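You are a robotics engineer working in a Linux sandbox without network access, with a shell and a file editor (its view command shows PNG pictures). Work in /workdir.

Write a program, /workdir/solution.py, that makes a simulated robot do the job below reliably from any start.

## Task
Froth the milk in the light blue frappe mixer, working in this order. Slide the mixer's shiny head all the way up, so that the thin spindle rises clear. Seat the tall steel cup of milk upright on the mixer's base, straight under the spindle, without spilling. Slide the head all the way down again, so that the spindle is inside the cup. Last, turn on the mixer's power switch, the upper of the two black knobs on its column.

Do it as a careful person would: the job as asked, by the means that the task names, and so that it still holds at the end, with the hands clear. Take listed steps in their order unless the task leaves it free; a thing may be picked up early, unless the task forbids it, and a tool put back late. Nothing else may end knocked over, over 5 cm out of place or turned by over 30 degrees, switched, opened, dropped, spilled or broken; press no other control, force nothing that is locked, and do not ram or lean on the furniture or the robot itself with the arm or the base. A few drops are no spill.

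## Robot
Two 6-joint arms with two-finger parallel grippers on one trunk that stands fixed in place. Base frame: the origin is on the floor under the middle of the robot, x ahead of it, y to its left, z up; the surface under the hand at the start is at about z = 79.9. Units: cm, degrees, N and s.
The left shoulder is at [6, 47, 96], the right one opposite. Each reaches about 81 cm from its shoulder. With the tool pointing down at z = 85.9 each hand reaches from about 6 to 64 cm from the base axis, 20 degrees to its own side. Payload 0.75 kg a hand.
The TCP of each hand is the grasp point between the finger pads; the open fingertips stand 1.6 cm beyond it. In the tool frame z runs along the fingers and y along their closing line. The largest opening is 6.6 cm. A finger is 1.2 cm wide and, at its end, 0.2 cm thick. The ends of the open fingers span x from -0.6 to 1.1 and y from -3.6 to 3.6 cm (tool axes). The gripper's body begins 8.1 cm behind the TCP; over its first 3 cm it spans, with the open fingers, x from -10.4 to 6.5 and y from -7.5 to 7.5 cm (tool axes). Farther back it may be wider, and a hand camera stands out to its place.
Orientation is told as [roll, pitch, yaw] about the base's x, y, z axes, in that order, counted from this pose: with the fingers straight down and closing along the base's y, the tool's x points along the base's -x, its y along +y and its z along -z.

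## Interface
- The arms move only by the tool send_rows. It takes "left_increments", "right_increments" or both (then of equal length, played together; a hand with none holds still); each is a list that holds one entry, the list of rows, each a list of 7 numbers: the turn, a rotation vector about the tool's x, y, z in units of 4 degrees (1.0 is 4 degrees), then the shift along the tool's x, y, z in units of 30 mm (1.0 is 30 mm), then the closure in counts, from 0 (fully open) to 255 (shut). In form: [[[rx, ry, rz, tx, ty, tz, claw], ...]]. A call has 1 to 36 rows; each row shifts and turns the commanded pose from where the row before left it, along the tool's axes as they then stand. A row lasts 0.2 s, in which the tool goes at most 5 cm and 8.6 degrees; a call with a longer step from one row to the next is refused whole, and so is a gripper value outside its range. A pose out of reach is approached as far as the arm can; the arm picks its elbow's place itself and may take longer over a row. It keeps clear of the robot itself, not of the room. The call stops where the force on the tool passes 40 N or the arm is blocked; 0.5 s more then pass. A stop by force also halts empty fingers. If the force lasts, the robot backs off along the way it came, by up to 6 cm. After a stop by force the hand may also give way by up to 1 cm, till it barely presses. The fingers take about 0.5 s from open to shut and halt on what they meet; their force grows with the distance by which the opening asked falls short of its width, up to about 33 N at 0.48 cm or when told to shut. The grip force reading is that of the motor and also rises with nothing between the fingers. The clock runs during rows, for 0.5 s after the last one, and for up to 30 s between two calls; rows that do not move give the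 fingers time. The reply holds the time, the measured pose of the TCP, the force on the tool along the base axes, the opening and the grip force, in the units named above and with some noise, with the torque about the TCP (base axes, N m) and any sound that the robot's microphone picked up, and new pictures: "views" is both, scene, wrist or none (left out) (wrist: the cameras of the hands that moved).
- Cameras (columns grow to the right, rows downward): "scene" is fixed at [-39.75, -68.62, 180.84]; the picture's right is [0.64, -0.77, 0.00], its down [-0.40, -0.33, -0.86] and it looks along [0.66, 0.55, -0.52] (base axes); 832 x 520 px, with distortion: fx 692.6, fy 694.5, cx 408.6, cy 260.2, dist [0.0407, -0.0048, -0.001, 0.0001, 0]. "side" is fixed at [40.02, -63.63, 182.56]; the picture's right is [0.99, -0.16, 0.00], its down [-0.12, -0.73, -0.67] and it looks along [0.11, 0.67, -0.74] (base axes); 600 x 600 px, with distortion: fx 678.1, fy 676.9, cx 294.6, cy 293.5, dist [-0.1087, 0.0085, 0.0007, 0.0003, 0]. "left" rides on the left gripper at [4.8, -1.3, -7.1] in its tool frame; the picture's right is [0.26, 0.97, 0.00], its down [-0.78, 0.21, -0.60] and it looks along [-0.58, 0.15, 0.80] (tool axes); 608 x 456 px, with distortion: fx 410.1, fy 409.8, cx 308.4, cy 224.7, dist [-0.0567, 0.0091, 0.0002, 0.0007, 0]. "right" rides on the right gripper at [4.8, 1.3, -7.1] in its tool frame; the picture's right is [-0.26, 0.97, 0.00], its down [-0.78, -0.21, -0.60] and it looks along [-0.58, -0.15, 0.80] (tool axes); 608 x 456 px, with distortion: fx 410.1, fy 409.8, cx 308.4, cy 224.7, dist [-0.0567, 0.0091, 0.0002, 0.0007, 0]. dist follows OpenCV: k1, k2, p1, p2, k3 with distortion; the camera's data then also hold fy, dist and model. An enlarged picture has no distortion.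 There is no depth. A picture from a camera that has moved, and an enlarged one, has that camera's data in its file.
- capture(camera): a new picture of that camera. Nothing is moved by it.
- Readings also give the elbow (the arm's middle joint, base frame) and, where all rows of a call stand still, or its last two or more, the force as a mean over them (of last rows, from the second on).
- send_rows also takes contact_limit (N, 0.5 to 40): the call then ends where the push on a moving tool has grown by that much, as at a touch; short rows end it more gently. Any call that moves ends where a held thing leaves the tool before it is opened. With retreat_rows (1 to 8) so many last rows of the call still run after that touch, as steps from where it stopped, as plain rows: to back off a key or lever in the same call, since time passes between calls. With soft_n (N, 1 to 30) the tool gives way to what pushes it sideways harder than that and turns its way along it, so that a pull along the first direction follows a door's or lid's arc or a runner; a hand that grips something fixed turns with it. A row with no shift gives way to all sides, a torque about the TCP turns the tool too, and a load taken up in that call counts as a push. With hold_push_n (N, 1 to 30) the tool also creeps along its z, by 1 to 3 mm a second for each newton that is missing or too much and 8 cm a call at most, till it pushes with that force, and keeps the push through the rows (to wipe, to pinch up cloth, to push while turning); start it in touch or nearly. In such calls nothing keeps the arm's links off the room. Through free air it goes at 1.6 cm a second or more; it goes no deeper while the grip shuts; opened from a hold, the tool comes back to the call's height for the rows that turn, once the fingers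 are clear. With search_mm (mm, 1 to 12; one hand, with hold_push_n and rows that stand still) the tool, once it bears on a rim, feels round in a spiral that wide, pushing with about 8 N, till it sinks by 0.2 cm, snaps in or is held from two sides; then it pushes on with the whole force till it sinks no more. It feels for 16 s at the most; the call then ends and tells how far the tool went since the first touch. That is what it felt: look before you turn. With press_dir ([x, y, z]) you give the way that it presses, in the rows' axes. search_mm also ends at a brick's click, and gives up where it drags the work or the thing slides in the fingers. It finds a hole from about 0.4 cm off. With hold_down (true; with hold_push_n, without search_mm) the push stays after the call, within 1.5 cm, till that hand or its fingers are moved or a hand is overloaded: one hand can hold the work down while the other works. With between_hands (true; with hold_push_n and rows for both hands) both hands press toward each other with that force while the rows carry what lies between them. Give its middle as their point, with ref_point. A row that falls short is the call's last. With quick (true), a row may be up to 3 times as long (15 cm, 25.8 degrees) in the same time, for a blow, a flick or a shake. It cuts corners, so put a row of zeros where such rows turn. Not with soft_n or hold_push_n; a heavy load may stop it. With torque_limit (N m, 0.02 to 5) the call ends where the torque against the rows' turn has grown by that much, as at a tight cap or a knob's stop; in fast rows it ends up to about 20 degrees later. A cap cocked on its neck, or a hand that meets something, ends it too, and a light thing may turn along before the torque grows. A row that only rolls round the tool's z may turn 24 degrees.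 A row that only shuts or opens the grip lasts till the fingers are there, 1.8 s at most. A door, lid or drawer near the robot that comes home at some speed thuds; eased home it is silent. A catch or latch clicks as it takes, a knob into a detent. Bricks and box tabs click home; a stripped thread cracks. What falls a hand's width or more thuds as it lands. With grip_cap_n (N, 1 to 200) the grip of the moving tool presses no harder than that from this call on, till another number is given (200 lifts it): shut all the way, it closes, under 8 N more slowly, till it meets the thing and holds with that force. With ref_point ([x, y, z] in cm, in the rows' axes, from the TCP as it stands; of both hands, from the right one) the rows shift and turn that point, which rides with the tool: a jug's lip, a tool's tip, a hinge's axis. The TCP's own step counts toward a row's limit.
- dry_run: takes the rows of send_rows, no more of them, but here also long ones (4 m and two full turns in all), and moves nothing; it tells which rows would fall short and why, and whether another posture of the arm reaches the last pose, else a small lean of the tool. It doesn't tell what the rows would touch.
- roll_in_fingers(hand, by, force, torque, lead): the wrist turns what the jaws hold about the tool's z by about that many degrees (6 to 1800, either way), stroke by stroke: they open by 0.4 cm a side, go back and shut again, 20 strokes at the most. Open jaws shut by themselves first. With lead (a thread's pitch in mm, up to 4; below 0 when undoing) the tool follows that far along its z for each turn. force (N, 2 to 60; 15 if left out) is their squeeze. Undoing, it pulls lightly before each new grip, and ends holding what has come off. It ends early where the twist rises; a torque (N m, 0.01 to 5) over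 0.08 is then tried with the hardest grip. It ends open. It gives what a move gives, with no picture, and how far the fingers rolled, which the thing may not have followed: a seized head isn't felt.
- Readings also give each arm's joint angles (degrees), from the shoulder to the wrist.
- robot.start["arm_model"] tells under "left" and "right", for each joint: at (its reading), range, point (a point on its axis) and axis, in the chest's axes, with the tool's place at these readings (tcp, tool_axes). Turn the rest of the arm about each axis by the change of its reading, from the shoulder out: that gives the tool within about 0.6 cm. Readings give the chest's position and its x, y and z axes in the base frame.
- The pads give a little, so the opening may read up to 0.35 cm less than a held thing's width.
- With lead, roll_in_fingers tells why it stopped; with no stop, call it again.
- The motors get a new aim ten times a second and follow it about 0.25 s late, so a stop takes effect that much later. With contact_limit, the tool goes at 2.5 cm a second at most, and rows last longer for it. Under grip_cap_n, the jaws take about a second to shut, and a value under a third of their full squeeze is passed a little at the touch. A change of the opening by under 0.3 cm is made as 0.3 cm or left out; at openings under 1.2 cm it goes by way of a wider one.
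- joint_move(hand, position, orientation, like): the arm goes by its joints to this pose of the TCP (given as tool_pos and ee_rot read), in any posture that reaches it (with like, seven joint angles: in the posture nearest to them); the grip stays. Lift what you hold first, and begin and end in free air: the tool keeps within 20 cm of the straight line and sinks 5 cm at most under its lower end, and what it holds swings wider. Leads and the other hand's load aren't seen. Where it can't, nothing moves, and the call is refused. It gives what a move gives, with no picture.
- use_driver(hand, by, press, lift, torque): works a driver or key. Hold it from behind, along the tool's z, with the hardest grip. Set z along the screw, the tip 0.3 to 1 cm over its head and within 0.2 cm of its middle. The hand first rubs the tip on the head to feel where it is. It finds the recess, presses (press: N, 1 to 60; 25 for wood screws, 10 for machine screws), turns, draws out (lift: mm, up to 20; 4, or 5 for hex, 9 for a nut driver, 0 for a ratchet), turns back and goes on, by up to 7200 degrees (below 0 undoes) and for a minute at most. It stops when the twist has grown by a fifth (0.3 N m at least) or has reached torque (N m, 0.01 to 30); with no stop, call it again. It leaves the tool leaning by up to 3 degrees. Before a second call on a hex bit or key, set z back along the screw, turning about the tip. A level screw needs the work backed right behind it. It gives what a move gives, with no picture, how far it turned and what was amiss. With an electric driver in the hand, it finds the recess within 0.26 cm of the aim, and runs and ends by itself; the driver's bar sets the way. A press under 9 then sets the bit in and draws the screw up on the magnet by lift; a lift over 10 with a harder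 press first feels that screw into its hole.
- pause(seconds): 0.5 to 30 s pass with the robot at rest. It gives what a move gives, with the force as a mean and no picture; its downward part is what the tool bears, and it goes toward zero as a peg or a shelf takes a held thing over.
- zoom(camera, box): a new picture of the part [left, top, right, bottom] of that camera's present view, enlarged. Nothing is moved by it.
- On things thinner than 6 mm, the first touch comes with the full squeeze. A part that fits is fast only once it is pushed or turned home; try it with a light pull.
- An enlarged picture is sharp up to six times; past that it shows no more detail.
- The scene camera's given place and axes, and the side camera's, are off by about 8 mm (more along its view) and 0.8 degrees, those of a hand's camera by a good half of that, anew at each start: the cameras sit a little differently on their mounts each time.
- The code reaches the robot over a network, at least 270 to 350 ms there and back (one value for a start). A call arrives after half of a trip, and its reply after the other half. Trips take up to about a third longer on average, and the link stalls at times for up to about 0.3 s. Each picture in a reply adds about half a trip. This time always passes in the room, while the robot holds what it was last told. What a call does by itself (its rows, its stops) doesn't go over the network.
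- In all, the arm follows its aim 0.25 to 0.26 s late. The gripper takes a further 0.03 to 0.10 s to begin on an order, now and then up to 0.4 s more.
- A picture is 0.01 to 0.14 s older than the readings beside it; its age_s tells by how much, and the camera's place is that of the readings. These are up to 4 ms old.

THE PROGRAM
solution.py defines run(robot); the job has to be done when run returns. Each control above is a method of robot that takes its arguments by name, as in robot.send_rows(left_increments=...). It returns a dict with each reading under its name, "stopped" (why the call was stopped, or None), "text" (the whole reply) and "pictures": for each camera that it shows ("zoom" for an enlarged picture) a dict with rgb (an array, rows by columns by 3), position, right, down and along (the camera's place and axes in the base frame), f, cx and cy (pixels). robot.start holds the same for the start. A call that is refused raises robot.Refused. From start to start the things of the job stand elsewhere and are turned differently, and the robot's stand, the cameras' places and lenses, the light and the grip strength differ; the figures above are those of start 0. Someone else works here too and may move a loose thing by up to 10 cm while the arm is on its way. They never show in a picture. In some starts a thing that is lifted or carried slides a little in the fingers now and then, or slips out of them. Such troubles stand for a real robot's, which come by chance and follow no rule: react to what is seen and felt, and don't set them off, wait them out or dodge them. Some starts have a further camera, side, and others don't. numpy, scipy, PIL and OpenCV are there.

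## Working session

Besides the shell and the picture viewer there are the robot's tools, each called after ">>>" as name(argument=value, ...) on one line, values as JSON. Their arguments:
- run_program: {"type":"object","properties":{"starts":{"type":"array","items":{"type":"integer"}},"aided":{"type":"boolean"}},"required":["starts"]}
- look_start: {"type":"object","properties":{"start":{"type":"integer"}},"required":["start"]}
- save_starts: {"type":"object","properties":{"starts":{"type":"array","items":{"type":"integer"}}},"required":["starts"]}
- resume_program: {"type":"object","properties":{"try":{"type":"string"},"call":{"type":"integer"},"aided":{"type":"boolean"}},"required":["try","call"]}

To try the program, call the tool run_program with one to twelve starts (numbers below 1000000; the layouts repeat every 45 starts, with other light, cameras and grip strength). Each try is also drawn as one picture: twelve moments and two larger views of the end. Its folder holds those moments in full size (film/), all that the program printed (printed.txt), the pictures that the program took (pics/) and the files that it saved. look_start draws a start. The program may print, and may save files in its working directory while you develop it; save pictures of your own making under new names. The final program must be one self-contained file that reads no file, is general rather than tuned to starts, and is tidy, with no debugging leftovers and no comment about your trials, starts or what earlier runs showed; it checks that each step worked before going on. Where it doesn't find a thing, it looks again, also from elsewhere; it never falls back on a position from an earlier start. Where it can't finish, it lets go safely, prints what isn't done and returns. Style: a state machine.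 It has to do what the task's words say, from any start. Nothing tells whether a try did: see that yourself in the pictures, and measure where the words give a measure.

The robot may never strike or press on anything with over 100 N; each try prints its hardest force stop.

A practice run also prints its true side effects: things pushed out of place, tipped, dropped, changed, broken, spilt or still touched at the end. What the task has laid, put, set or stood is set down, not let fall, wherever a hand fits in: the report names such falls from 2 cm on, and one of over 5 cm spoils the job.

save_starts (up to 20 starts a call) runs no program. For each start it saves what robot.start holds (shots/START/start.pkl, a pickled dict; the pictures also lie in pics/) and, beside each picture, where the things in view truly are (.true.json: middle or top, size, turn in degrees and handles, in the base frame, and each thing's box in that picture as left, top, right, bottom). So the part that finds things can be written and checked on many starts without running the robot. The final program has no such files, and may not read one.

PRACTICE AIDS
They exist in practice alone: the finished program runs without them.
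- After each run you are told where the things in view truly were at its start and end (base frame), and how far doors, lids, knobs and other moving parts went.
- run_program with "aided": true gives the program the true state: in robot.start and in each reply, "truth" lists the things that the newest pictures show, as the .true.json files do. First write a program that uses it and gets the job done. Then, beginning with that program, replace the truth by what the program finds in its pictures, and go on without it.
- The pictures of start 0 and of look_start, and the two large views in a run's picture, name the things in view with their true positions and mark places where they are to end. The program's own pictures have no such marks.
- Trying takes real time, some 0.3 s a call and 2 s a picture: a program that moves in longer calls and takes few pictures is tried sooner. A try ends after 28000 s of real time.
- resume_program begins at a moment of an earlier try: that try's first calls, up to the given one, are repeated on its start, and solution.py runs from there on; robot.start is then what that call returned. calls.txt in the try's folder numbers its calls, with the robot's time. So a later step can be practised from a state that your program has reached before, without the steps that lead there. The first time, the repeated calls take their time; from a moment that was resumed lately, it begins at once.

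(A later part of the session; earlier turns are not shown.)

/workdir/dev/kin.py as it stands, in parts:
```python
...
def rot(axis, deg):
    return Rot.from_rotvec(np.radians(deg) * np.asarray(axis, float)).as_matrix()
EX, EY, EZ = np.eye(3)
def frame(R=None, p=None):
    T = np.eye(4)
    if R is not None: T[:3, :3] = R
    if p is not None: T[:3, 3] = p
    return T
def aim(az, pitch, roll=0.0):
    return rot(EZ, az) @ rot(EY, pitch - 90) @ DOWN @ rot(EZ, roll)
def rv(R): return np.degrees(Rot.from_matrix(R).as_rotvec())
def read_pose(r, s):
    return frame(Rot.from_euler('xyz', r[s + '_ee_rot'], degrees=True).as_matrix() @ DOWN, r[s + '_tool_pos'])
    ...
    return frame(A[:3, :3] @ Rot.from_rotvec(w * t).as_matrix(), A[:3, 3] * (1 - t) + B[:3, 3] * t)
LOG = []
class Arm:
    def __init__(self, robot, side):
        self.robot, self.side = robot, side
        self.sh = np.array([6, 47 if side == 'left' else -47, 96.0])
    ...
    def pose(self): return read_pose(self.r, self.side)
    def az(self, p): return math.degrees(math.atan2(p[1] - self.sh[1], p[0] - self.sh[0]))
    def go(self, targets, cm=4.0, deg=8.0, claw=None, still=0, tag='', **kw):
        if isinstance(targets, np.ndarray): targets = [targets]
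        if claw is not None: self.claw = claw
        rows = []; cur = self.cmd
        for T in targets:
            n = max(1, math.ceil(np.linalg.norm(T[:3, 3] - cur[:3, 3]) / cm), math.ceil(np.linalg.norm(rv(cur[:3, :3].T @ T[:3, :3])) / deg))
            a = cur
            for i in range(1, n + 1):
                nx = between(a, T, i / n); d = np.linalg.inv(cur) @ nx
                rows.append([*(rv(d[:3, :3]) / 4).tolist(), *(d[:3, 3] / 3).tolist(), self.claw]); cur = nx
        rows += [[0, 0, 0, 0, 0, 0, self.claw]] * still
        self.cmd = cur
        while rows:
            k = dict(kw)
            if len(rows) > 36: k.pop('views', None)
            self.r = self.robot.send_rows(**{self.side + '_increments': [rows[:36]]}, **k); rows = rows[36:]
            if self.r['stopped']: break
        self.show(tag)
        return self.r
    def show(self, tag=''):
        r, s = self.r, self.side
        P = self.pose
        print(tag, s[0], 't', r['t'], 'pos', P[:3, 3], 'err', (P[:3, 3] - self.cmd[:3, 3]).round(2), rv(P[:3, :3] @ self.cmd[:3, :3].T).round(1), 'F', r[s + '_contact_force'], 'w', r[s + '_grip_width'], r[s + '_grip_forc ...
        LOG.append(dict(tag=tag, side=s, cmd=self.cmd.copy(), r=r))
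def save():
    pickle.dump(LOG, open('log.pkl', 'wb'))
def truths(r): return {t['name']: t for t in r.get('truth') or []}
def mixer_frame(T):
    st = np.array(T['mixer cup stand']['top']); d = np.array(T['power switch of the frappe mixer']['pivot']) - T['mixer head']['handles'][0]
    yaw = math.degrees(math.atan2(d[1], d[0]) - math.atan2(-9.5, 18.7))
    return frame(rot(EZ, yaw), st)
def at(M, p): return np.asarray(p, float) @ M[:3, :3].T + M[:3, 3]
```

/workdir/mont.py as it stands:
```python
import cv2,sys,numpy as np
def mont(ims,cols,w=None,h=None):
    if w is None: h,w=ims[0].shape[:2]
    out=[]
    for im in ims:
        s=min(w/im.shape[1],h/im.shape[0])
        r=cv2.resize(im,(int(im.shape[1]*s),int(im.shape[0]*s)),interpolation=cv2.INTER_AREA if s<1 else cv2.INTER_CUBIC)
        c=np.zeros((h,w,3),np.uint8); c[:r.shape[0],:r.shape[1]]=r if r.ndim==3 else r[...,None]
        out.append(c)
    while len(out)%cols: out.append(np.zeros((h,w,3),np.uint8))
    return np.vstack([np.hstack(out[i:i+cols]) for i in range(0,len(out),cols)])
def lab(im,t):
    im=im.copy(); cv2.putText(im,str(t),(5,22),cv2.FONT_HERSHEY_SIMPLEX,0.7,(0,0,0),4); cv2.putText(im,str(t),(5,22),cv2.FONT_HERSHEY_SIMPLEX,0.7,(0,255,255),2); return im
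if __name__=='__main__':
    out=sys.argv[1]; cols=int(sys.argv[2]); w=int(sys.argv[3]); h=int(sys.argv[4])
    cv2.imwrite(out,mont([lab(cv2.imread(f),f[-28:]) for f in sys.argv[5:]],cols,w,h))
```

View /workdir/v/a.jpg

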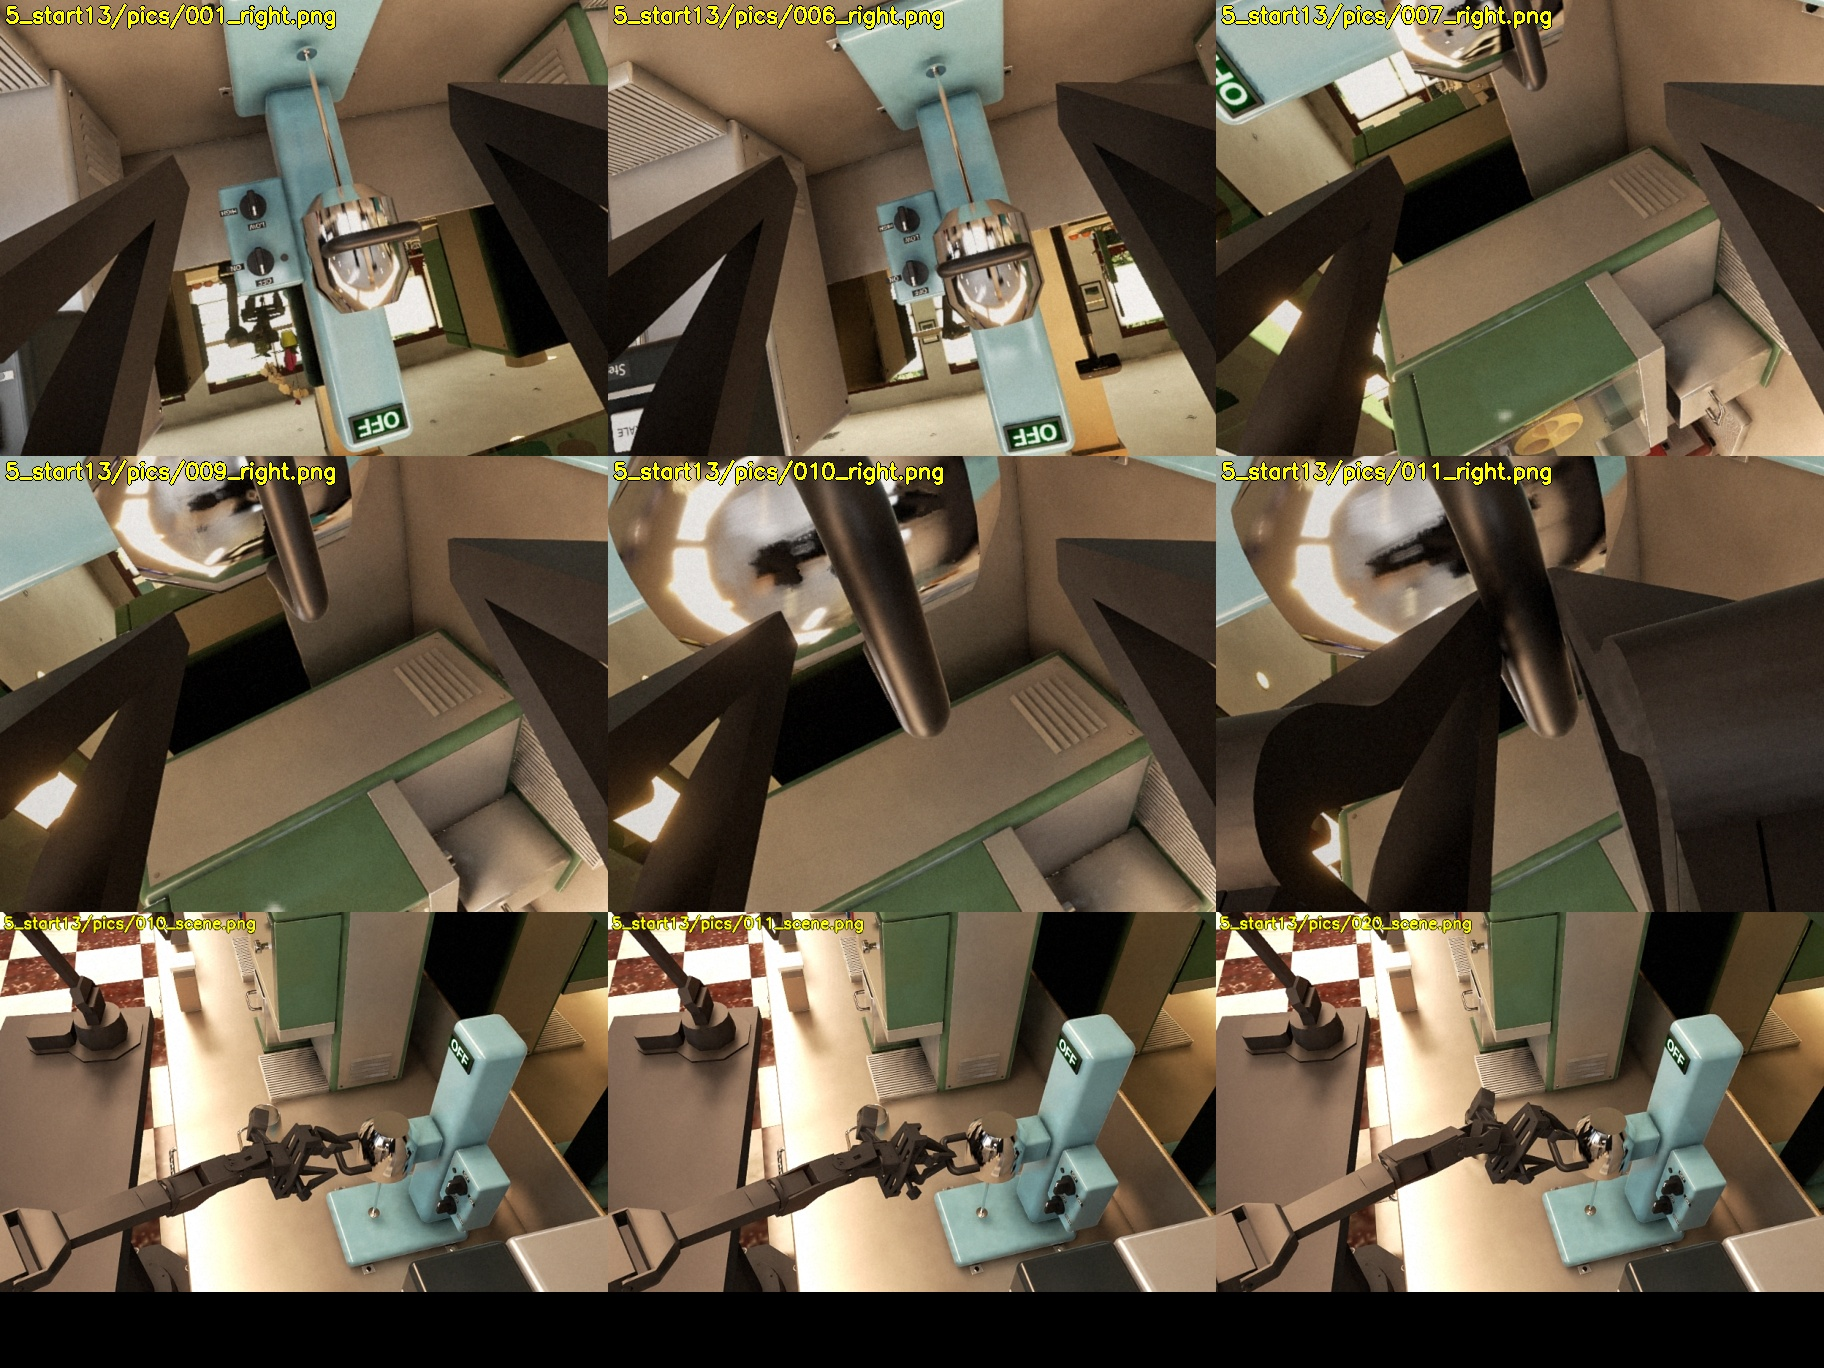

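```bash
cd /workdir && cat >> dev/kin.py <<'E'
UPPER, FORE, HAND, BEND = 30.59, 30.0, 20.0, 11.25
def fk(side, q, jac=False):
    s = -1 if side == 'left' else 1
    p = np.array([6, -47.0 * s, 96.0]); R = rot(EZ, s * q[0]); ax = [(s * EZ, p), (R[:, 1], p)]
    p = p + R @ rot(EY, q[1] + BEND) @ EZ * UPPER; ax.append((R[:, 1], p))
    R = R @ rot(EY, q[1] + q[2]); p = p + R[:, 2] * FORE; ax.append((s * R[:, 2], p))
    R = R @ rot(EZ, s * q[3]); ax.append((R[:, 1], p))
    R = R @ rot(EY, q[4]); ax.append((s * R[:, 2], p))
    R = R @ rot(EZ, s * q[5]); p = p + R[:, 2] * HAND
    if jac:
        return np.array([np.r_[np.cross(a, p - o) / 100, a] for a, o in ax]).T
    return frame(R, p)
def ik_near(side, T, q):
    q = np.array(q, float)
    for _ in range(60):
        P = fk(side, q); J = fk(side, q, True)
        e = np.r_[(T[:3, 3] - P[:3, 3]) / 100, np.radians(rv(T[:3, :3] @ P[:3, :3].T))]
        d = np.degrees(np.linalg.solve(J.T @ J + 1e-6 * np.eye(6), J.T @ e))
        q += d * min(1, 10 / (abs(d).max() + 1e-9))
        if abs(d).max() < 1e-3: break
    return q
def joints(r, s): return np.array(r[s + '_joint angles'])[[0, 1, 3, 4, 5, 6]]
E
cat > an1.py <<'E'
import sys; sys.path.insert(0,'dev')
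from kin import *
np.set_printoptions(suppress=True,linewidth=200,precision=2)
L=pickle.load(open(sys.argv[1]+'/log.pkl','rb'))
for e in L[1:13]:
    s=e['side']; r=e['r']; q=joints(r,s); P=read_pose(r,s); F=fk(s,q)
    q=ik_near(s,P,q)
    qc=ik_near(s,e['cmd'],q); J=fk(s,q,True)
    tau=J.T@np.r_[r[s+'_contact_force'],r[s+'_ft_torque']]
    print(e['tag'],(F[:3,3]-P[:3,3]),'dq',qc-q,'tau',tau,'k',(-tau/np.radians(qc-q)).round(0),r[s+'_ft_torque'])
E
python3 an1.py runs/005_start13
```

```text
look0 [ 0.03 -0.    0.07] dq [ 0.62  0.45  0.21 -0.24 -0.66  0.43] tau [-0.18 -2.16 -3.4  -0.06 -1.09  0.01] k [ 17. 276. 913. -14. -95.  -2.] [-0.12, 0.24, -0.02]
zero [0.03 0.03 0.06] dq [ 0.58  0.48  0.01 -0.26 -0.19  0.56] tau [-0.12 -2.51 -3.66 -0.06 -0.99 -0.  ] k [   12.   302. 20232.   -13.  -303.     0.] [-0.23, 0.4, -0.03]
zero [0.03 0.03 0.06] dq [ 0.58  0.48  0.01 -0.26 -0.19  0.56] tau [ 0.15 -2.17 -3.33  0.07 -0.91  0.02] k [  -14.   261. 18361.    15.  -279.    -2.] [-0.2, 0.4, -0.04]
zero [0.03 0.03 0.06] dq [ 0.58  0.48  0.01 -0.26 -0.19  0.56] tau [-0.39 -2.47 -3.61 -0.15 -0.97 -0.02] k [   39.   296. 19952.   -33.  -297.     2.] [-0.21, 0.42, 0.02]
look1 [-0.01  0.03 -0.05] dq [-0.12  0.56 -1.33  0.46  0.39 -0.59] tau [-1.5   1.4   4.99  1.02  2.24  0.08] k [-746. -143.  215. -127. -332.    8.] [0.27, 0.02, 0.16]
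pre15 [0.03 0.03 0.05] dq [-0.58  0.05 -0.16  0.33 -0.85 -0.45] tau [-0.25 -0.08  3.13  0.4   1.19 -0.05] k [ -25.   94. 1133.  -69.   80.   -6.] [-0.2, 0.03, -0.37]
pre6 [0.04 0.03 0.03] dq [-0.63  0.05 -0.57 -0.31 -0.8   0.38] tau [-0.96 -1.52  2.67  0.37  1.35  0.09] k [ -88. 1864.  270.   68.   96.  -14.] [-0.08, 0.04, -0.43]
at [ 0.02 -0.02 -0.05] dq [-0.24  0.02 -0.57 -0.26 -0.54  0.45] tau [-0.17 -1.2   3.04  0.23  1.16 -0.06] k [ -41. 3129.  303.   50.  124.    8.] [-0.21, 0.01, -0.36]
shut [ 0.01  0.05 -0.02] dq [-0.08 -0.06 -0.07  1.19 -0.31 -0.9 ] tau [-0.56 -1.93 -1.55 -0.11  0.28  0.07] k [ -407. -1800. -1191.     5.    52.     4.] [-0.04, -0.04, -0.34]
up1 [0.03 0.01 0.03] dq [-0.1  -1.18 -1.06  0.63 -0.21 -0.45] tau [-2.08  2.68  6.07  0.34  1.86 -0.15] k [-1162.   130.   328.   -31.   503.   -19.] [0.06, -0.25, 0.38]
up2 [ 0.03 -0.02 -0.  ] dq [-0.21 -2.24 -1.98 -0.23 -0.64  0.06] tau [-2.69  9.54 12.09  0.86  3.83 -0.15] k [-737.  244.  349.  211.  340.  145.] [0.07, -0.31, 0.32]
up3 [ 0.05 -0.01 -0.02] dq [-0.27 -2.85 -2.75 -0.41 -1.01  0.08] tau [-1.9  12.79 15.48  1.2   5.12 -0.2 ] k [-399.  257.  323.  168.  291.  135.] [0.1, -0.35, 0.46]
```

```bash
cd /workdir && python3 - <<'E'
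s=open('dev/kin.py').read()
s=s.replace("            if self.r['stopped']: break\n","            if self.r['stopped']:\n                self.cmd = self.pose\n                break\n")
s=s.replace("r['stopped'] or '')","(r['stopped'] or '')[:90])")
open('dev/kin.py','w').write(s)
E
cat > dev/e2.py <<'E'
def run(robot):
    np.set_printoptions(suppress=True, linewidth=200)
    T = truths(robot.start); M = mixer_frame(T)
    LOG.append(dict(tag='start', r=robot.start, M=M))
    a = Arm(robot, 'right')
    h = at(M, [-8.7, 0, 24]); az = a.az(h)
    def now():
        return truths(a.r).get('mixer head', {}).get('now')
    try:
        R = aim(az, 45, 0); a.go(frame(R, h - 25 * aim(az, 0)[:, 2]), views='wrist', tag='look0')
        R = aim(az - 10, 20, -90)
        a.go(frame(R, h - 15 * R[:, 2]), tag='pre15')
        a.go(frame(R, h), cm=2, tag='at')
        a.go([], claw=255, still=3, tag='shut')
        p = h.copy(); rad = aim(az, 0)[:, 2]
        for i in range(1, 22):
            f = np.array(a.r['right_contact_force'])
            p = a.cmd[:3, 3] + [0, 0, 1] + rad * (f @ rad) * 0.02
            a.go(frame(R, p), cm=0.5, still=2, tag='up%d' % i, views='wrist')
            print(now())
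            if a.r['stopped']: break
        a.go(frame(R, a.pose[:3, 3]), tag='relax')
        a.go([], claw=0, still=3, views='both', tag='open')
        a.go(frame(R, a.cmd[:3, 3] - 12 * aim(az - 10, 0)[:, 2]), views='both', tag='back')
        print(now())
        a.r = robot.pause(seconds=5); a.show('pause')
        R = aim(az, 45, 0); a.go(frame(R, h - 25 * aim(az, 0)[:, 2]), views='wrist', tag='look0')
        print(now())
    finally:
        save()
E
cat dev/kin.py dev/e2.py > solution.py
```

```text
(no output)
```

>>> run_program(starts=[13], aided=true)

```text
start 13: the program ran to its end; ended at 50 s after 22 calls; force stops 1, the hardest at 40 N; side effects: none; picture: runs/006_start13/film.png
truly, at the start (base frame, cm): mixer head middle [70.3, -19.0, 107.7], slid to 12.0 (shut 0.0, open 12.0); tall mixer cup middle [47.3, 3.5, 86.5], turned 27.0 degrees; mixer cup stand top [69.3, -19.1, 83.8], turned -83.0 degrees; power switch of the frappe mixer middle [79.2, -27.5, 106.3], turned to 0.0 degrees (shut 0.0, open 90.0); juicer cover middle [51.3, 34.9, 118.2], turned to 0.0 degrees (shut 0.0, open 95.0); left squeezing drum middle [60.4, 43.3, 119.8], turned to -0.0 degrees (shut 0.0, open 360.0); white-lidded ginseng canister middle [29.4, 62.8, 89.0], turned -83.0 degrees; juicer start key middle [51.6, 32.2, 132.8], slid to -0.0 (shut 0.0, open 0.4); still water key middle [62.7, -53.1, 115.3], slid to -0.0 (shut 0.0, open 0.4); mixer rinse key middle [47.4, 76.5, 104.0], slid to -0.0 (shut 0.0, open 0.4); right squeezing drum middle [62.0, 29.4, 119.8], turned to -0.0 degrees (shut 0.0, open 360.0); peel drawer middle [56.4, 45.9, 89.3], slid to 0.0 (shut 0.0, open 11.0); sparkling water key middle [63.9, -63.0, 115.3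], slid to -0.0 (shut 0.0, open 0.4); power switch of the orange juicer middle [52.2, 21.2, 132.8], turned to 90.0 degrees (shut 0.0, open 90.0); powder door middle [47.6, 85.0, 123.9], turned to 0.0 degrees (shut 0.0, open 95.0)
truly, at the end (base frame, cm): mixer head middle [70.3, -19.0, 112.1], slid to 7.59 (shut 0.0, open 12.0); tall mixer cup middle [47.3, 3.5, 86.5], turned 27.0 degrees; mixer cup stand top [69.3, -19.1, 83.8], turned -83.0 degrees; power switch of the frappe mixer middle [79.2, -27.5, 106.3], turned to 0.0 degrees (shut 0.0, open 90.0); juicer cover middle [51.3, 34.9, 118.2], turned to 0.0 degrees (shut 0.0, open 95.0); left squeezing drum middle [60.4, 43.3, 119.8], turned to -0.0 degrees (shut 0.0, open 360.0); white-lidded ginseng canister middle [29.4, 62.8, 89.0], turned -83.0 degrees; juicer start key middle [51.6, 32.2, 132.8], slid to -0.0 (shut 0.0, open 0.4); still water key middle [62.7, -53.1, 115.3], slid to -0.0 (shut 0.0, open 0.4); mixer spindle middle [69.3, -19.1, 96.1], turned to 0.0 degrees (shut 0.0, open 360.0); mixer rinse key middle [47.4, 76.5, 104.0], slid to -0.0 (shut 0.0, open 0.4); right squeezing drum middle [62.0, 29.4, 119.8], turned to -0.0 degrees (shut 0.0, open 360.0); peel drawer middle [56.4, 45.9, 89.3], slid to 0.0 (shut 0.0, open 11.0); power switch of the orange juicer middle [52.2, 21.2, 132.8], turned to 90.0 degrees (shut 0.0, open 90.0); sparkling water key middle [63.9, -63.0, 115.3], slid to -0.0 (shut 0.0, open 0.4); mixer speed knob middle [79.1, -27.0, 99.3], turned to 0.0 degrees (shut 0.0, open 90.0)
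truly, parts that move: mixer head slides from 0 (shut) to 120 (open) mm: 120 at the start, 75.8 to 120 on the way, 75.9 at the end; power switch of the frappe mixer turns from 0 (shut) to 90 (open) degrees: 0 at the start, 0 to 0 on the way, 0 at the end; juicer cover turns from 0 (shut) to 95 (open) degrees: 0 at the start, 0 to 0 on the way, 0 at the end; left squeezing drum turns from 0 (shut) to 360 (open) degrees: -0 at the start, -0 to -0 on the way, -0 at the end; juicer start key slides from 0 (shut) to 4 (open) mm: -0 at the start, -0 to -0 on the way, -0 at the end; still water key slides from 0 (shut) to 4 (open) mm: -0 at the start, -0 to -0 on the way, -0 at the end; mixer rinse key slides from 0 (shut) to 4 (open) mm: -0 at the start, -0 to -0 on the way, -0 at the end; right squeezing drum turns from 0 (shut) to 360 (open) degrees: -0 at the start, -0 to -0 on the way, -0 at the end
-4.4, -4.7, -8.7] w 1.37 29.8 q [ 31  16  90 -63  16 -23] 
12.0
up3 r t 15.3 pos [ 60.45 -19.88 107.73] err [ 0.06  0.39 -3.07] [-1.6  2.9 -0.1] F [-8.3, -8.0, -15.1] w 1.37 30.0 q [ 31  16  89 -58  17 -28] 
12.0
up4 r t 17.3 pos [ 60.4  -19.89 107.73] err [ 0.2   0.48 -4.07] [-1.8  3.7 -0.1] F [1.4, -2.9, -18.8] w 1.37 30.3 q [ 31  16  88 -53  18 -33] 
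11.99
up5 r t 19.3 pos [ 60.37 -19.88 107.86] err [ 0.17  0.49 -4.94] [-2.1  4.6 -0.1] F [-2.2, -3.4, -24.3] w 1.37 29.6 q [ 31  16  88 -49  18 -37] 
11.85
up6 r t 21.3 pos [ 60.36 -19.87 108.29] err [ 0.23  0.53 -5.51] [-2.3  5.3 -0.5] F [-7.2, -6.0, -25.9] w 1.37 30.1 q [ 31  16  86 -45  20 -40] 
11.38
up7 r t 23.4 pos [ 60.37 -19.84 108.53] err [ 0.4   0.64 -6.27] [-2.5  6.  -0.6] F [-2.4, -3.2, -28.6] w 1.37 29.9 q [ 31  16  85 -42  22 -44] 
11.15
up8 r t 25.4 pos [ 60.38 -19.83 109.  ] err [ 0.47  0.68 -6.8 ] [-2.6  6.6 -0.6] F [-6.4, -4.0, -31.4] w 1.37 30.1 q [ 31  16  84 -39  23 -47] 
10.66
up9 r t 27.4 pos [ 60.39 -19.81 109.67] err [ 0.62  0.77 -7.13] [-2.8  7.3 -0.8] F [-9.5, -6.7, -31.8] w 1.37 30.1 q [ 31  16  82 -36  25 -50] 
9.99
up10 r t 29.4 pos [ 60.43 -19.78 110.13] err [ 0.86  0.9  -7.67] [-2.9  7.8 -0.8] F [-9.2, -4.9, -33.5] w 1.37 30.0 q [ 31  16  81 -34  26 -52] 
9.49
up11 r t 31.4 pos [ 60.42 -19.79 110.72] err [ 1.04  0.98 -8.08] [-3.2  8.3 -0.8] F [-8.6, -4.9, -35.1] w 1.37 29.8 q [ 31  16  80 -32  28 -54] 
8.91
up12 r t 33.4 pos [ 60.42 -19.79 111.29] err [ 1.22  1.07 -8.51] [-3.2  8.5 -0.9] F [-1.7, -0.3, -34.3] w 1.37 29.7 q [ 31  16  78 -30  29 -56] 
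8.33
up13 r t 35.2 pos [ 60.39 -19.84 112.08] err [0. 0. 0.] [0. 0. 0.] F [5.3, 2.2, 0.6] w 1.37 29.8 q [ 31  16  76 -28  31 -58] stopped in row 4 (right hand): the force on the tool passed its limit at 40 N (the reading
7.58
relax r t 36.8 pos [ 60.61 -19.82 111.97] err [ 0.22  0.02 -0.11] [ 0.2 -0.1 -0.1] F [12.2, 9.2, 5.4] w 1.33 30.0 q [ 31  14  85 -52  18 -34] 
open r t 38.6 pos [ 60.6  -19.86 111.92] err [ 0.21 -0.02 -0.16] [-0.2 -0.4 -0.1] F [9.4, 6.7, 4.2] w 6.61 0.1 q [ 31  14  86 -54  18 -33] 
back r t 40.6 pos [ 49.27 -22.9  111.5 ] err [ 0.41  0.28 -0.58] [-0.3 -0.2  0.1] F [13.8, 7.6, 2.2] w 6.61 0.0 q [ 37  -6 112 -75  20  -9] 
7.59
pause r t 46.8 pos [ 49.22 -22.95 111.42] err [ 0.36  0.23 -0.66] [-0.4 -0.1  0.1] F [15.5, 7.6, 2.4] w 6.61 0.2 q [ 37  -6 112 -75  20  -9] 
look0 r t 49.8 pos [ 38.54 -30.98 107.67] err [ 0.32  0.18 -0.13] [-0.6 -0.9  0.6] F [10.6, 6.9, 4.3] w 6.61 0.1 q [ 26 -26 123  -1  37   0] 
7.59
```

```bash
cd /workdir && head -24 $(ls -d runs/*/ | tail -1)printed.txt | cut -c1-150
```

```text
look0 r t 2.1 pos [ 38.17 -31.55 108.11] err [-0.05 -0.39  0.31] [-0.2 -0.  -0.2] F [2.1, 0.8, 7.5] w 6.61 0.0 q [ 26 -27 123   0  39  -1] 
pre15 r t 5.3 pos [ 46.88 -24.15 112.56] err [-0.24 -0.09 -0.37] [-0.2  0.4 -0.3] F [-10.5, -6.8, -2.7] w 6.61 0.0 q [ 38 -12 115 -69  22 -15] 
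at r t 7.8 pos [ 60.3  -19.97 107.38] err [-0.36  0.17 -0.42] [-0.5  0.3 -0.2] F [-15.3, -6.2, -0.7] w 6.61 0.1 q [ 31  16  92 -76  15 -10] 
shut r t 9.4 pos [ 60.55 -19.9  107.79] err [-0.11  0.24 -0.01] [-0.4 -0.2 -0.2] F [-5.2, -1.9, 4.0] w 1.37 30.0 q [ 31  16  91 -76  15 -10] 
up1 r t 11.2 pos [ 60.54 -19.9  107.75] err [-0.02  0.29 -1.05] [-0.7  0.7  0.1] F [-2.8, -2.1, -2.7] w 1.37 30.4 q [ 31  16  90 -69  15 -16] 
12.0
up2 r t 13.2 pos [ 60.51 -19.88 107.71] err [ 0.01  0.34 -2.09] [-1.2  1.8  0.2] F [-4.4, -4.7, -8.7] w 1.37 29.8 q [ 31  16  90 -63  16 -23] 
12.0
up3 r t 15.3 pos [ 60.45 -19.88 107.73] err [ 0.06  0.39 -3.07] [-1.6  2.9 -0.1] F [-8.3, -8.0, -15.1] w 1.37 30.0 q [ 31  16  89 -58  17 -28] 
12.0
up4 r t 17.3 pos [ 60.4  -19.89 107.73] err [ 0.2   0.48 -4.07] [-1.8  3.7 -0.1] F [1.4, -2.9, -18.8] w 1.37 30.3 q [ 31  16  88 -53  18 -33] 
11.99
up5 r t 19.3 pos [ 60.37 -19.88 107.86] err [ 0.17  0.49 -4.94] [-2.1  4.6 -0.1] F [-2.2, -3.4, -24.3] w 1.37 29.6 q [ 31  16  88 -49  18 -37] 
11.85
up6 r t 21.3 pos [ 60.36 -19.87 108.29] err [ 0.23  0.53 -5.51] [-2.3  5.3 -0.5] F [-7.2, -6.0, -25.9] w 1.37 30.1 q [ 31  16  86 -45  20 -40] 
11.38
up7 r t 23.4 pos [ 60.37 -19.84 108.53] err [ 0.4   0.64 -6.27] [-2.5  6.  -0.6] F [-2.4, -3.2, -28.6] w 1.37 29.9 q [ 31  16  85 -42  22 -44] 
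11.15
up8 r t 25.4 pos [ 60.38 -19.83 109.  ] err [ 0.47  0.68 -6.8 ] [-2.6  6.6 -0.6] F [-6.4, -4.0, -31.4] w 1.37 30.1 q [ 31  16  84 -39  23 -47] 
10.66
up9 r t 27.4 pos [ 60.39 -19.81 109.67] err [ 0.62  0.77 -7.13] [-2.8  7.3 -0.8] F [-9.5, -6.7, -31.8] w 1.37 30.1 q [ 31  16  82 -36  25 -50] 
9.99
up10 r t 29.4 pos [ 60.43 -19.78 110.13] err [ 0.86  0.9  -7.67] [-2.9  7.8 -0.8] F [-9.2, -4.9, -33.5] w 1.37 30.0 q [ 31  16  81 -34  26 -52] 
9.49
```

```bash
cd /workdir && sed -i 's/L\[1:13\]/L[1:]/; s/(F\[:3,3\]-P\[:3,3\]),//' an1.py && python3 an1.py runs/006_start13 | sed -n '4,19p'; ls runs/006_start13/film; python3 mont.py v/a.jpg 3 608 456 $(ls runs/006_start13/pics/*right*.png | sed -n '3p;8p;14p') $(ls runs/006_start13/film/*.png | sed -n '4p;6p;8p')
```

```text
shut dq [-0.49 -0.1   0.06  1.09 -0.72 -0.91] tau [-0.02 -2.92 -0.88 -0.06  0.44  0.03] k [   -2. -1714.   861.     3.    35.     2.] [-0.14, 0.09, -0.39]
up1 dq [-0.34 -0.83 -0.28  0.97 -0.21 -0.8 ] tau [-0.16  0.96  1.54  0.06  0.15 -0.06] k [-27.  67. 312.  -3.  40.  -4.] [0.1, -0.25, 0.23]
up2 dq [-0.3  -1.48 -0.61 -0.12 -0.13  0.16] tau [-0.99  4.26  4.74  0.36  0.92 -0.04] k [-188.  165.  448.  165.  411.   16.] [0.18, -0.24, 0.38]
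up3 dq [-0.43 -2.16 -0.84 -0.17 -0.55 -0.08] tau [-1.75  7.47  8.43  0.65  2.14 -0.07] k [-234.  198.  575.  219.  225.  -51.] [0.17, -0.33, 0.36]
up4 dq [-0.39 -2.94 -1.1   0.04 -0.38 -0.52] tau [-1.67 11.05  8.52  0.65  1.93 -0.08] k [-246.  215.  444. -843.  292.   -9.] [0.12, -0.28, 0.29]
up5 dq [-0.38 -3.26 -1.76  0.07 -0.26 -0.78] tau [-0.91 13.98 11.6   1.02  2.73 -0.07] k [-138.  246.  377. -848.  593.   -5.] [0.16, -0.26, 0.34]
up6 dq [-0.54 -3.63 -1.9   0.57 -0.78 -1.52] tau [-0.92 14.14 13.07  1.25  3.46 -0.02] k [ -98.  223.  394. -125.  253.   -1.] [0.26, -0.32, 0.39]
up7 dq [-0.55 -4.28 -1.95  0.45 -0.88 -1.62] tau [-0.77 16.45 13.48  1.33  3.49  0.01] k [ -80.  220.  397. -171.  228.    0.] [0.26, -0.32, 0.32]
up8 dq [-0.49 -4.51 -2.26  0.13 -0.82 -1.53] tau [-0.07 17.52 15.21  1.57  4.15  0.02] k [  -8.  222.  386. -690.  291.    1.] [0.33, -0.41, 0.37]
up9 dq [-0.53 -4.9  -1.92 -0.43 -1.45 -1.15] tau [-0.72 17.15 15.88  1.63  4.9   0.06] k [-77. 201. 474. 220. 194.   3.] [0.37, -0.41, 0.34]
up10 dq [-0.49 -5.47 -1.85 -0.47 -1.41 -1.21] tau [ 0.14 18.34 16.49  1.81  5.06  0.08] k [ 16. 192. 512. 220. 206.   4.] [0.36, -0.38, 0.3]
up11 dq [-0.46 -5.83 -1.84 -0.58 -1.53 -1.11] tau [-0.05 19.27 17.06  1.89  5.36  0.12] k [ -6. 189. 531. 187. 200.   6.] [0.41, -0.41, 0.28]
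up12 dq [-0.46 -6.12 -2.08 -0.16 -1.38 -1.66] tau [ 0.58 19.93 15.58  1.86  4.35  0.13] k [ 73. 186. 430. 652. 181.   5.] [0.44, -0.46, 0.28]
up13 dq [-0.  0. -0.  0.  0. -0.] tau [-0.31  0.72 -0.74 -0.18 -0.45 -0.06] k [-3.47e+09 -4.66e+09 -2.00e+09  5.01e+08  2.87e+09 -1.42e+08] [-0.14, 0.12, -0.07]
relax dq [ 0.12 -0.39  0.22  0.74  0.31 -0.92] tau [ 1.39 -0.55 -4.05 -0.1  -1.59  0.18] k [-650.  -80. 1035.    8.  291.   11.] [-0.02, 0.35, -0.32]
open dq [ 0.08 -0.37  0.03  1.82  0.3  -1.53] tau [ 0.91 -0.55 -3.19 -0.21 -1.21  0.05] k [-642.  -85. 5701.    7.  235.    2.] [-0.07, 0.16, -0.2]
00_0s.png
01_5s.png
02_11s.png
03_17s.png
04_23s.png
05_29s.png
06_29s.png
07_35s.png
08_39s.png
09_41s.png
10_47s.png
11_50s.png
```

View /workdir/v/a.jpg

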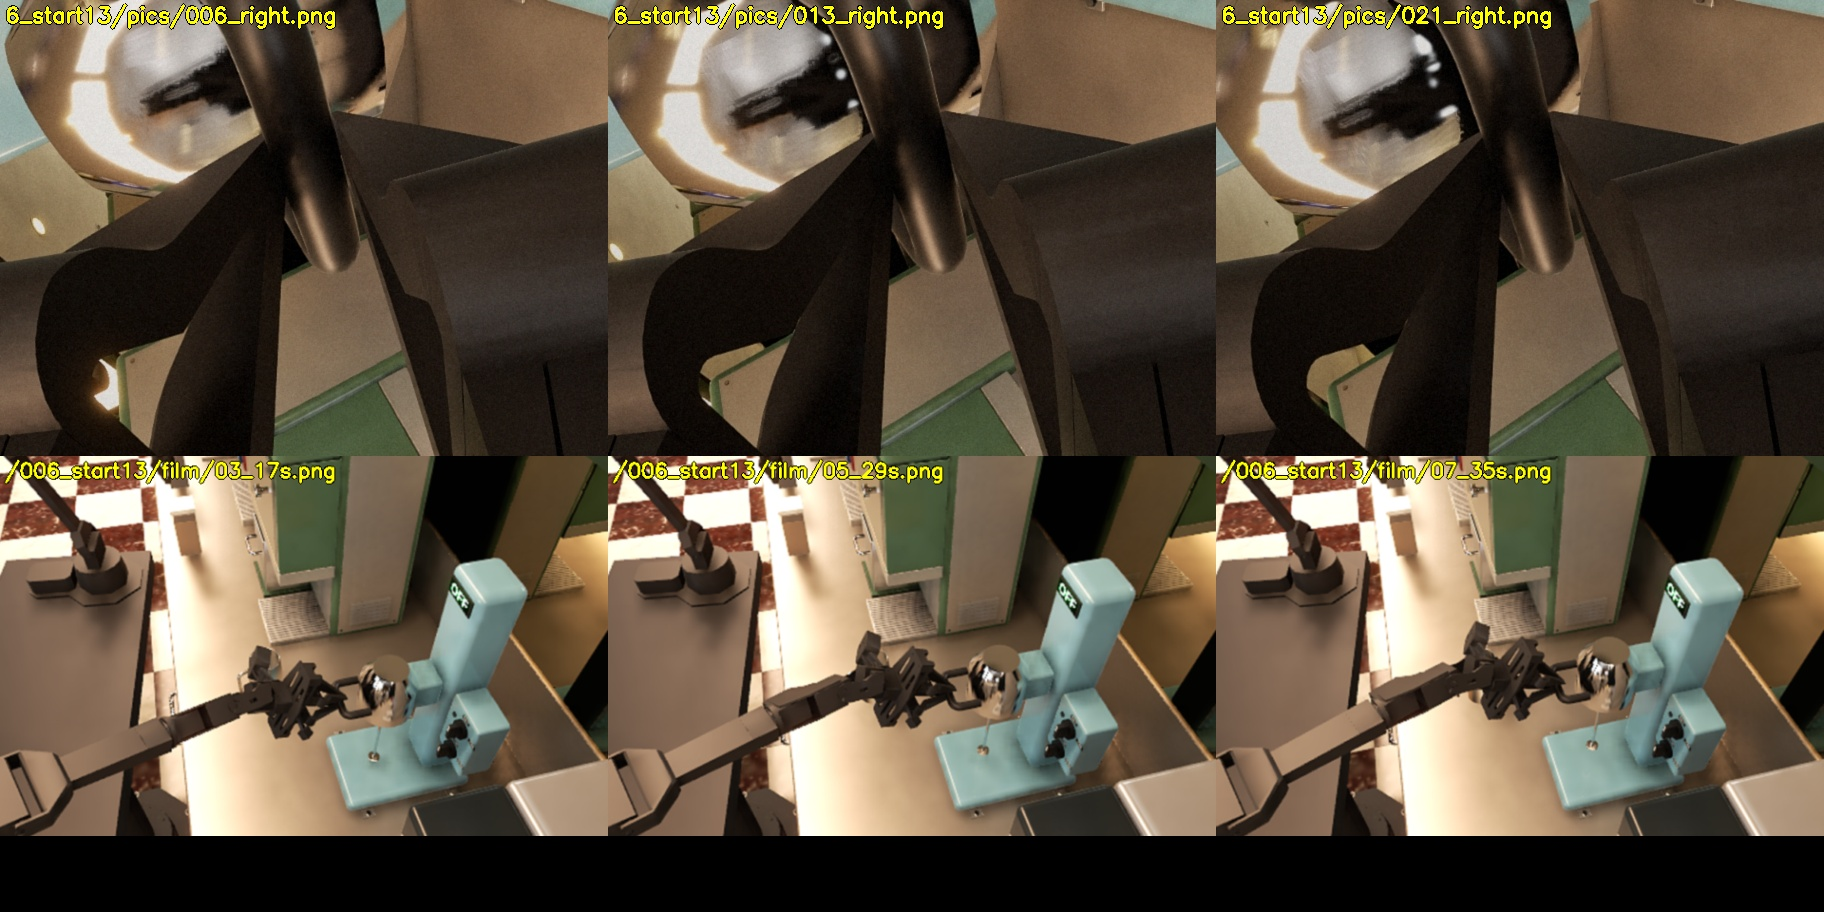

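```bash
cd /workdir && python3 - <<'E'
s=open('dev/kin.py').read()
s=s.replace("LOG = []\n","LOG = []\n_OUT = []\ndef print(*a): _OUT.append(' '.join(str(x) for x in a))\n")
s=s.replace("def save():\n","def save():\n    open('out.txt','w').write('\\n'.join(_OUT)+'\\n')\n")
s=s.replace("(r['stopped'] or '')[:90])","'H', truths(r).get('mixer head', {}).get('now'), (r['stopped'] or '')[:90])")
open('dev/kin.py','w').write(s)
E
sed -i 's/^from kin import \*/from kin import *\nfrom builtins import print/' an1.py
cat > dev/e3.py <<'E'
def run(robot):
    np.set_printoptions(suppress=True, linewidth=200)
    T = truths(robot.start); M = mixer_frame(T)
    LOG.append(dict(tag='start', r=robot.start, M=M))
    a = Arm(robot, 'right')
    h = at(M, [-8.7, 0, 24]); az = a.az(h)
    try:
        R = aim(az, 45, 0); a.go(frame(R, h - 25 * aim(az, 0)[:, 2]), views='wrist', tag='look0')
        R = aim(az - 10, 0, -90)
        a.go(frame(R, h - 15 * R[:, 2]), tag='pre15')
        a.go(frame(R, h), cm=2, tag='at')
        a.go([], claw=255, still=3, tag='shut', views='wrist')
        for f in (15, 20, 25, 30, 30, 30):
            P = a.cmd
            a.go([], still=5, hold_push_n=f, press_dir=(P[:3, :3].T @ EZ).tolist(), tag='push%d' % f, views='wrist')
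            print([l for l in a.r['text'].split('\n') if not l.startswith(('left_', 'right_', 'chest', 't:'))])
        a.go([], claw=0, still=3, views='both', tag='open')
    finally:
        save()
E
cat dev/kin.py dev/e3.py > solution.py
```

```text
(no output)
```

>>> run_program(starts=[13,11], aided=true)

```text
start 13: the program ran to its end; ended at 24 s after 11 calls; force stops 2, the hardest at 40 N; side effects: none; picture: runs/007_start13/film.png
truly, at the start (base frame, cm): mixer head middle [70.3, -19.0, 107.7], slid to 12.0 (shut 0.0, open 12.0); tall mixer cup middle [47.3, 3.5, 86.5], turned 27.0 degrees; mixer cup stand top [69.3, -19.1, 83.8], turned -83.0 degrees; power switch of the frappe mixer middle [79.2, -27.5, 106.3], turned to 0.0 degrees (shut 0.0, open 90.0); juicer cover middle [51.3, 34.9, 118.2], turned to 0.0 degrees (shut 0.0, open 95.0); left squeezing drum middle [60.4, 43.3, 119.8], turned to -0.0 degrees (shut 0.0, open 360.0); white-lidded ginseng canister middle [29.4, 62.8, 89.0], turned -83.0 degrees; juicer start key middle [51.6, 32.2, 132.8], slid to -0.0 (shut 0.0, open 0.4); still water key middle [62.7, -53.1, 115.3], slid to -0.0 (shut 0.0, open 0.4); mixer rinse key middle [47.4, 76.5, 104.0], slid to -0.0 (shut 0.0, open 0.4); right squeezing drum middle [62.0, 29.4, 119.8], turned to -0.0 degrees (shut 0.0, open 360.0); peel drawer middle [56.4, 45.9, 89.3], slid to 0.0 (shut 0.0, open 11.0); sparkling water key middle [63.9, -63.0, 115.3], slid to -0.0 (shut 0.0, open 0.4); power switch of the orange juicer middle [52.2, 21.2, 132.8], turned to 90.0 degrees (shut 0.0, open 90.0); powder door middle [47.6, 85.0, 123.9], turned to 0.0 degrees (shut 0.0, open 95.0)
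truly, at the end (base frame, cm): mixer head middle [70.3, -19.0, 107.7], slid to 12.0 (shut 0.0, open 12.0); tall mixer cup middle [47.3, 3.5, 86.5], turned 27.0 degrees; mixer cup stand top [69.3, -19.1, 83.8], turned -83.0 degrees; power switch of the frappe mixer middle [79.2, -27.5, 106.3], turned to 0.0 degrees (shut 0.0, open 90.0); mixer spindle middle [69.3, -19.1, 91.7], turned to 0.0 degrees (shut 0.0, open 360.0); mixer speed knob middle [79.1, -27.0, 99.3], turned to 0.0 degrees (shut 0.0, open 90.0); juicer cover middle [51.3, 34.9, 118.2], turned to 0.0 degrees (shut 0.0, open 95.0); left squeezing drum middle [60.4, 43.3, 119.8], turned to -0.0 degrees (shut 0.0, open 360.0); white-lidded ginseng canister middle [29.4, 62.8, 89.0], turned -83.0 degrees; juicer start key middle [51.6, 32.2, 132.8], slid to -0.0 (shut 0.0, open 0.4); still water key middle [62.7, -53.1, 115.3], slid to -0.0 (shut 0.0, open 0.4); mixer rinse key middle [47.4, 76.5, 104.0], slid to -0.0 (shut 0.0, open 0.4); right squeezing drum middle [62.0, 29.4, 119.8], turned to -0.0 degrees (shut 0.0, open 360.0); peel drawer middle [56.4, 45.9, 89.3], slid to 0.0 (shut 0.0, open 11.0); power switch of the orange juicer middle [52.2, 21.2, 132.8], turned to 90.0 degrees (shut 0.0, open 90.0); powder door middle [47.6, 85.0, 123.9], turned to 0.0 degrees (shut 0.0, open 95.0)
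truly, parts that move: mixer head slides from 0 (shut) to 120 (open) mm: 120 at the start, 119.9 to 120 on the way, 120 at the end; power switch of the frappe mixer turns from 0 (shut) to 90 (open) degrees: 0 at the start, 0 to 0 on the way, 0 at the end; juicer cover turns from 0 (shut) to 95 (open) degrees: 0 at the start, 0 to 0 on the way, 0 at the end; left squeezing drum turns from 0 (shut) to 360 (open) degrees: -0 at the start, -0 to -0 on the way, -0 at the end; juicer start key slides from 0 (shut) to 4 (open) mm: -0 at the start, -0 to -0 on the way, -0 at the end; still water key slides from 0 (shut) to 4 (open) mm: -0 at the start, -0 to -0 on the way, -0 at the end; mixer rinse key slides from 0 (shut) to 4 (open) mm: -0 at the start, -0 to -0 on the way, -0 at the end; right squeezing drum turns from 0 (shut) to 360 (open) degrees: -0 at the start, -0 to -0 on the way, -0 at the end

start 11: the program ran to its end; ended at 24 s after 11 calls; force stops 4, the hardest at 60 N; side effects: frappe head is still touched; picture: runs/007_start11/film.png
truly, at the start (base frame, cm): mixer head middle [63.4, -9.6, 107.7], slid to 12.0 (shut 0.0, open 12.0); tall mixer cup middle [47.1, 11.5, 86.6], turned 1.0 degrees; mixer cup stand top [62.4, -9.5, 83.8], turned -94.0 degrees; power switch of the frappe mixer middle [70.6, -19.6, 106.3], turned to 0.0 degrees (shut 0.0, open 90.0); sparkling water key middle [48.8, -51.6, 115.3], slid to -0.0 (shut 0.0, open 0.4); still water key middle [49.6, -41.7, 115.3], slid to -0.0 (shut 0.0, open 0.4); juicer cover middle [55.0, 46.9, 118.3], turned to 0.0 degrees (shut 0.0, open 95.0); juicer start key middle [54.8, 44.2, 132.8], slid to -0.0 (shut 0.0, open 0.4); power switch of the orange juicer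 middle [53.3, 33.3, 132.8], turned to 90.0 degrees (shut 0.0, open 90.0); right squeezing drum middle [64.5, 39.5, 119.8], turned to -0.0 degrees (shut 0.0, open 360.0); white-lidded ginseng canister middle [38.7, 78.4, 89.0], turned -94.0 degrees; power switch of the cream whipper middle [48.0, -82.2, 100.8], turned to 90.0 degrees (shut 0.0, open 90.0); peel drawer middle [62.1, 56.7, 89.3], slid to 0.0 (shut 0.0, open 11.0)
truly, at the end (base frame, cm): mixer head middle [63.4, -9.6, 107.7], slid to 12.0 (shut 0.0, open 12.0); tall mixer cup middle [47.1, 11.5, 86.6], turned 1.0 degrees; mixer cup stand top [62.4, -9.5, 83.8], turned -94.0 degrees; power switch of the frappe mixer middle [70.6, -19.6, 106.3], turned to 0.0 degrees (shut 0.0, open 90.0); mixer spindle middle [62.4, -9.5, 91.8], turned to 0.0 degrees (shut 0.0, open 360.0); mixer speed knob middle [70.6, -19.1, 99.3], turned to 0.0 degrees (shut 0.0, open 90.0); juicer cover middle [55.0, 46.9, 118.3], turned to 0.0 degrees (shut 0.0, open 95.0); juicer start key middle [54.8, 44.2, 132.8], slid to -0.0 (shut 0.0, open 0.4); power switch of the orange juicer middle [53.3, 33.3, 132.8], turned to 90.0 degrees (shut 0.0, open 90.0); still water key middle [49.6, -41.7, 115.3], slid to -0.0 (shut 0.0, open 0.4); right squeezing drum middle [64.5, 39.5, 119.8], turned to -0.0 degrees (shut 0.0, open 360.0); white-lidded ginseng canister middle [38.7, 78.4, 89.0], turned -94.0 degrees; sparkling water key middle [48.8, -51.6, 115.3], slid to -0.0 (shut 0.0, open 0.4); peel drawer middle [62.1, 56.7, 89.3], slid to 0.0 (shut 0.0, open 11.0)
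truly, parts that move: mixer head slides from 0 (shut) to 120 (open) mm: 120 at the start, 120 to 120 on the way, 120 at the end; power switch of the frappe mixer turns from 0 (shut) to 90 (open) degrees: 0 at the start, 0 to 0 on the way, 0 at the end; sparkling water key slides from 0 (shut) to 4 (open) mm: -0 at the start, -0 to -0 on the way, -0 at the end; still water key slides from 0 (shut) to 4 (open) mm: -0 at the start, -0 to -0 on the way, -0 at the end; juicer cover turns from 0 (shut) to 95 (open) degrees: 0 at the start, 0 to 0 on the way, 0 at the end; juicer start key slides from 0 (shut) to 4 (open) mm: -0 at the start, -0 to -0 on the way, -0 at the end; power switch of the orange juicer turns from 0 (shut) to 90 (open) degrees: 90 at the start, 90 to 90 on the way, 90 at the end; right squeezing drum turns from 0 (shut) to 360 (open) degrees: -0 at the start, -0 to -0 on the way, -0 at the end
```

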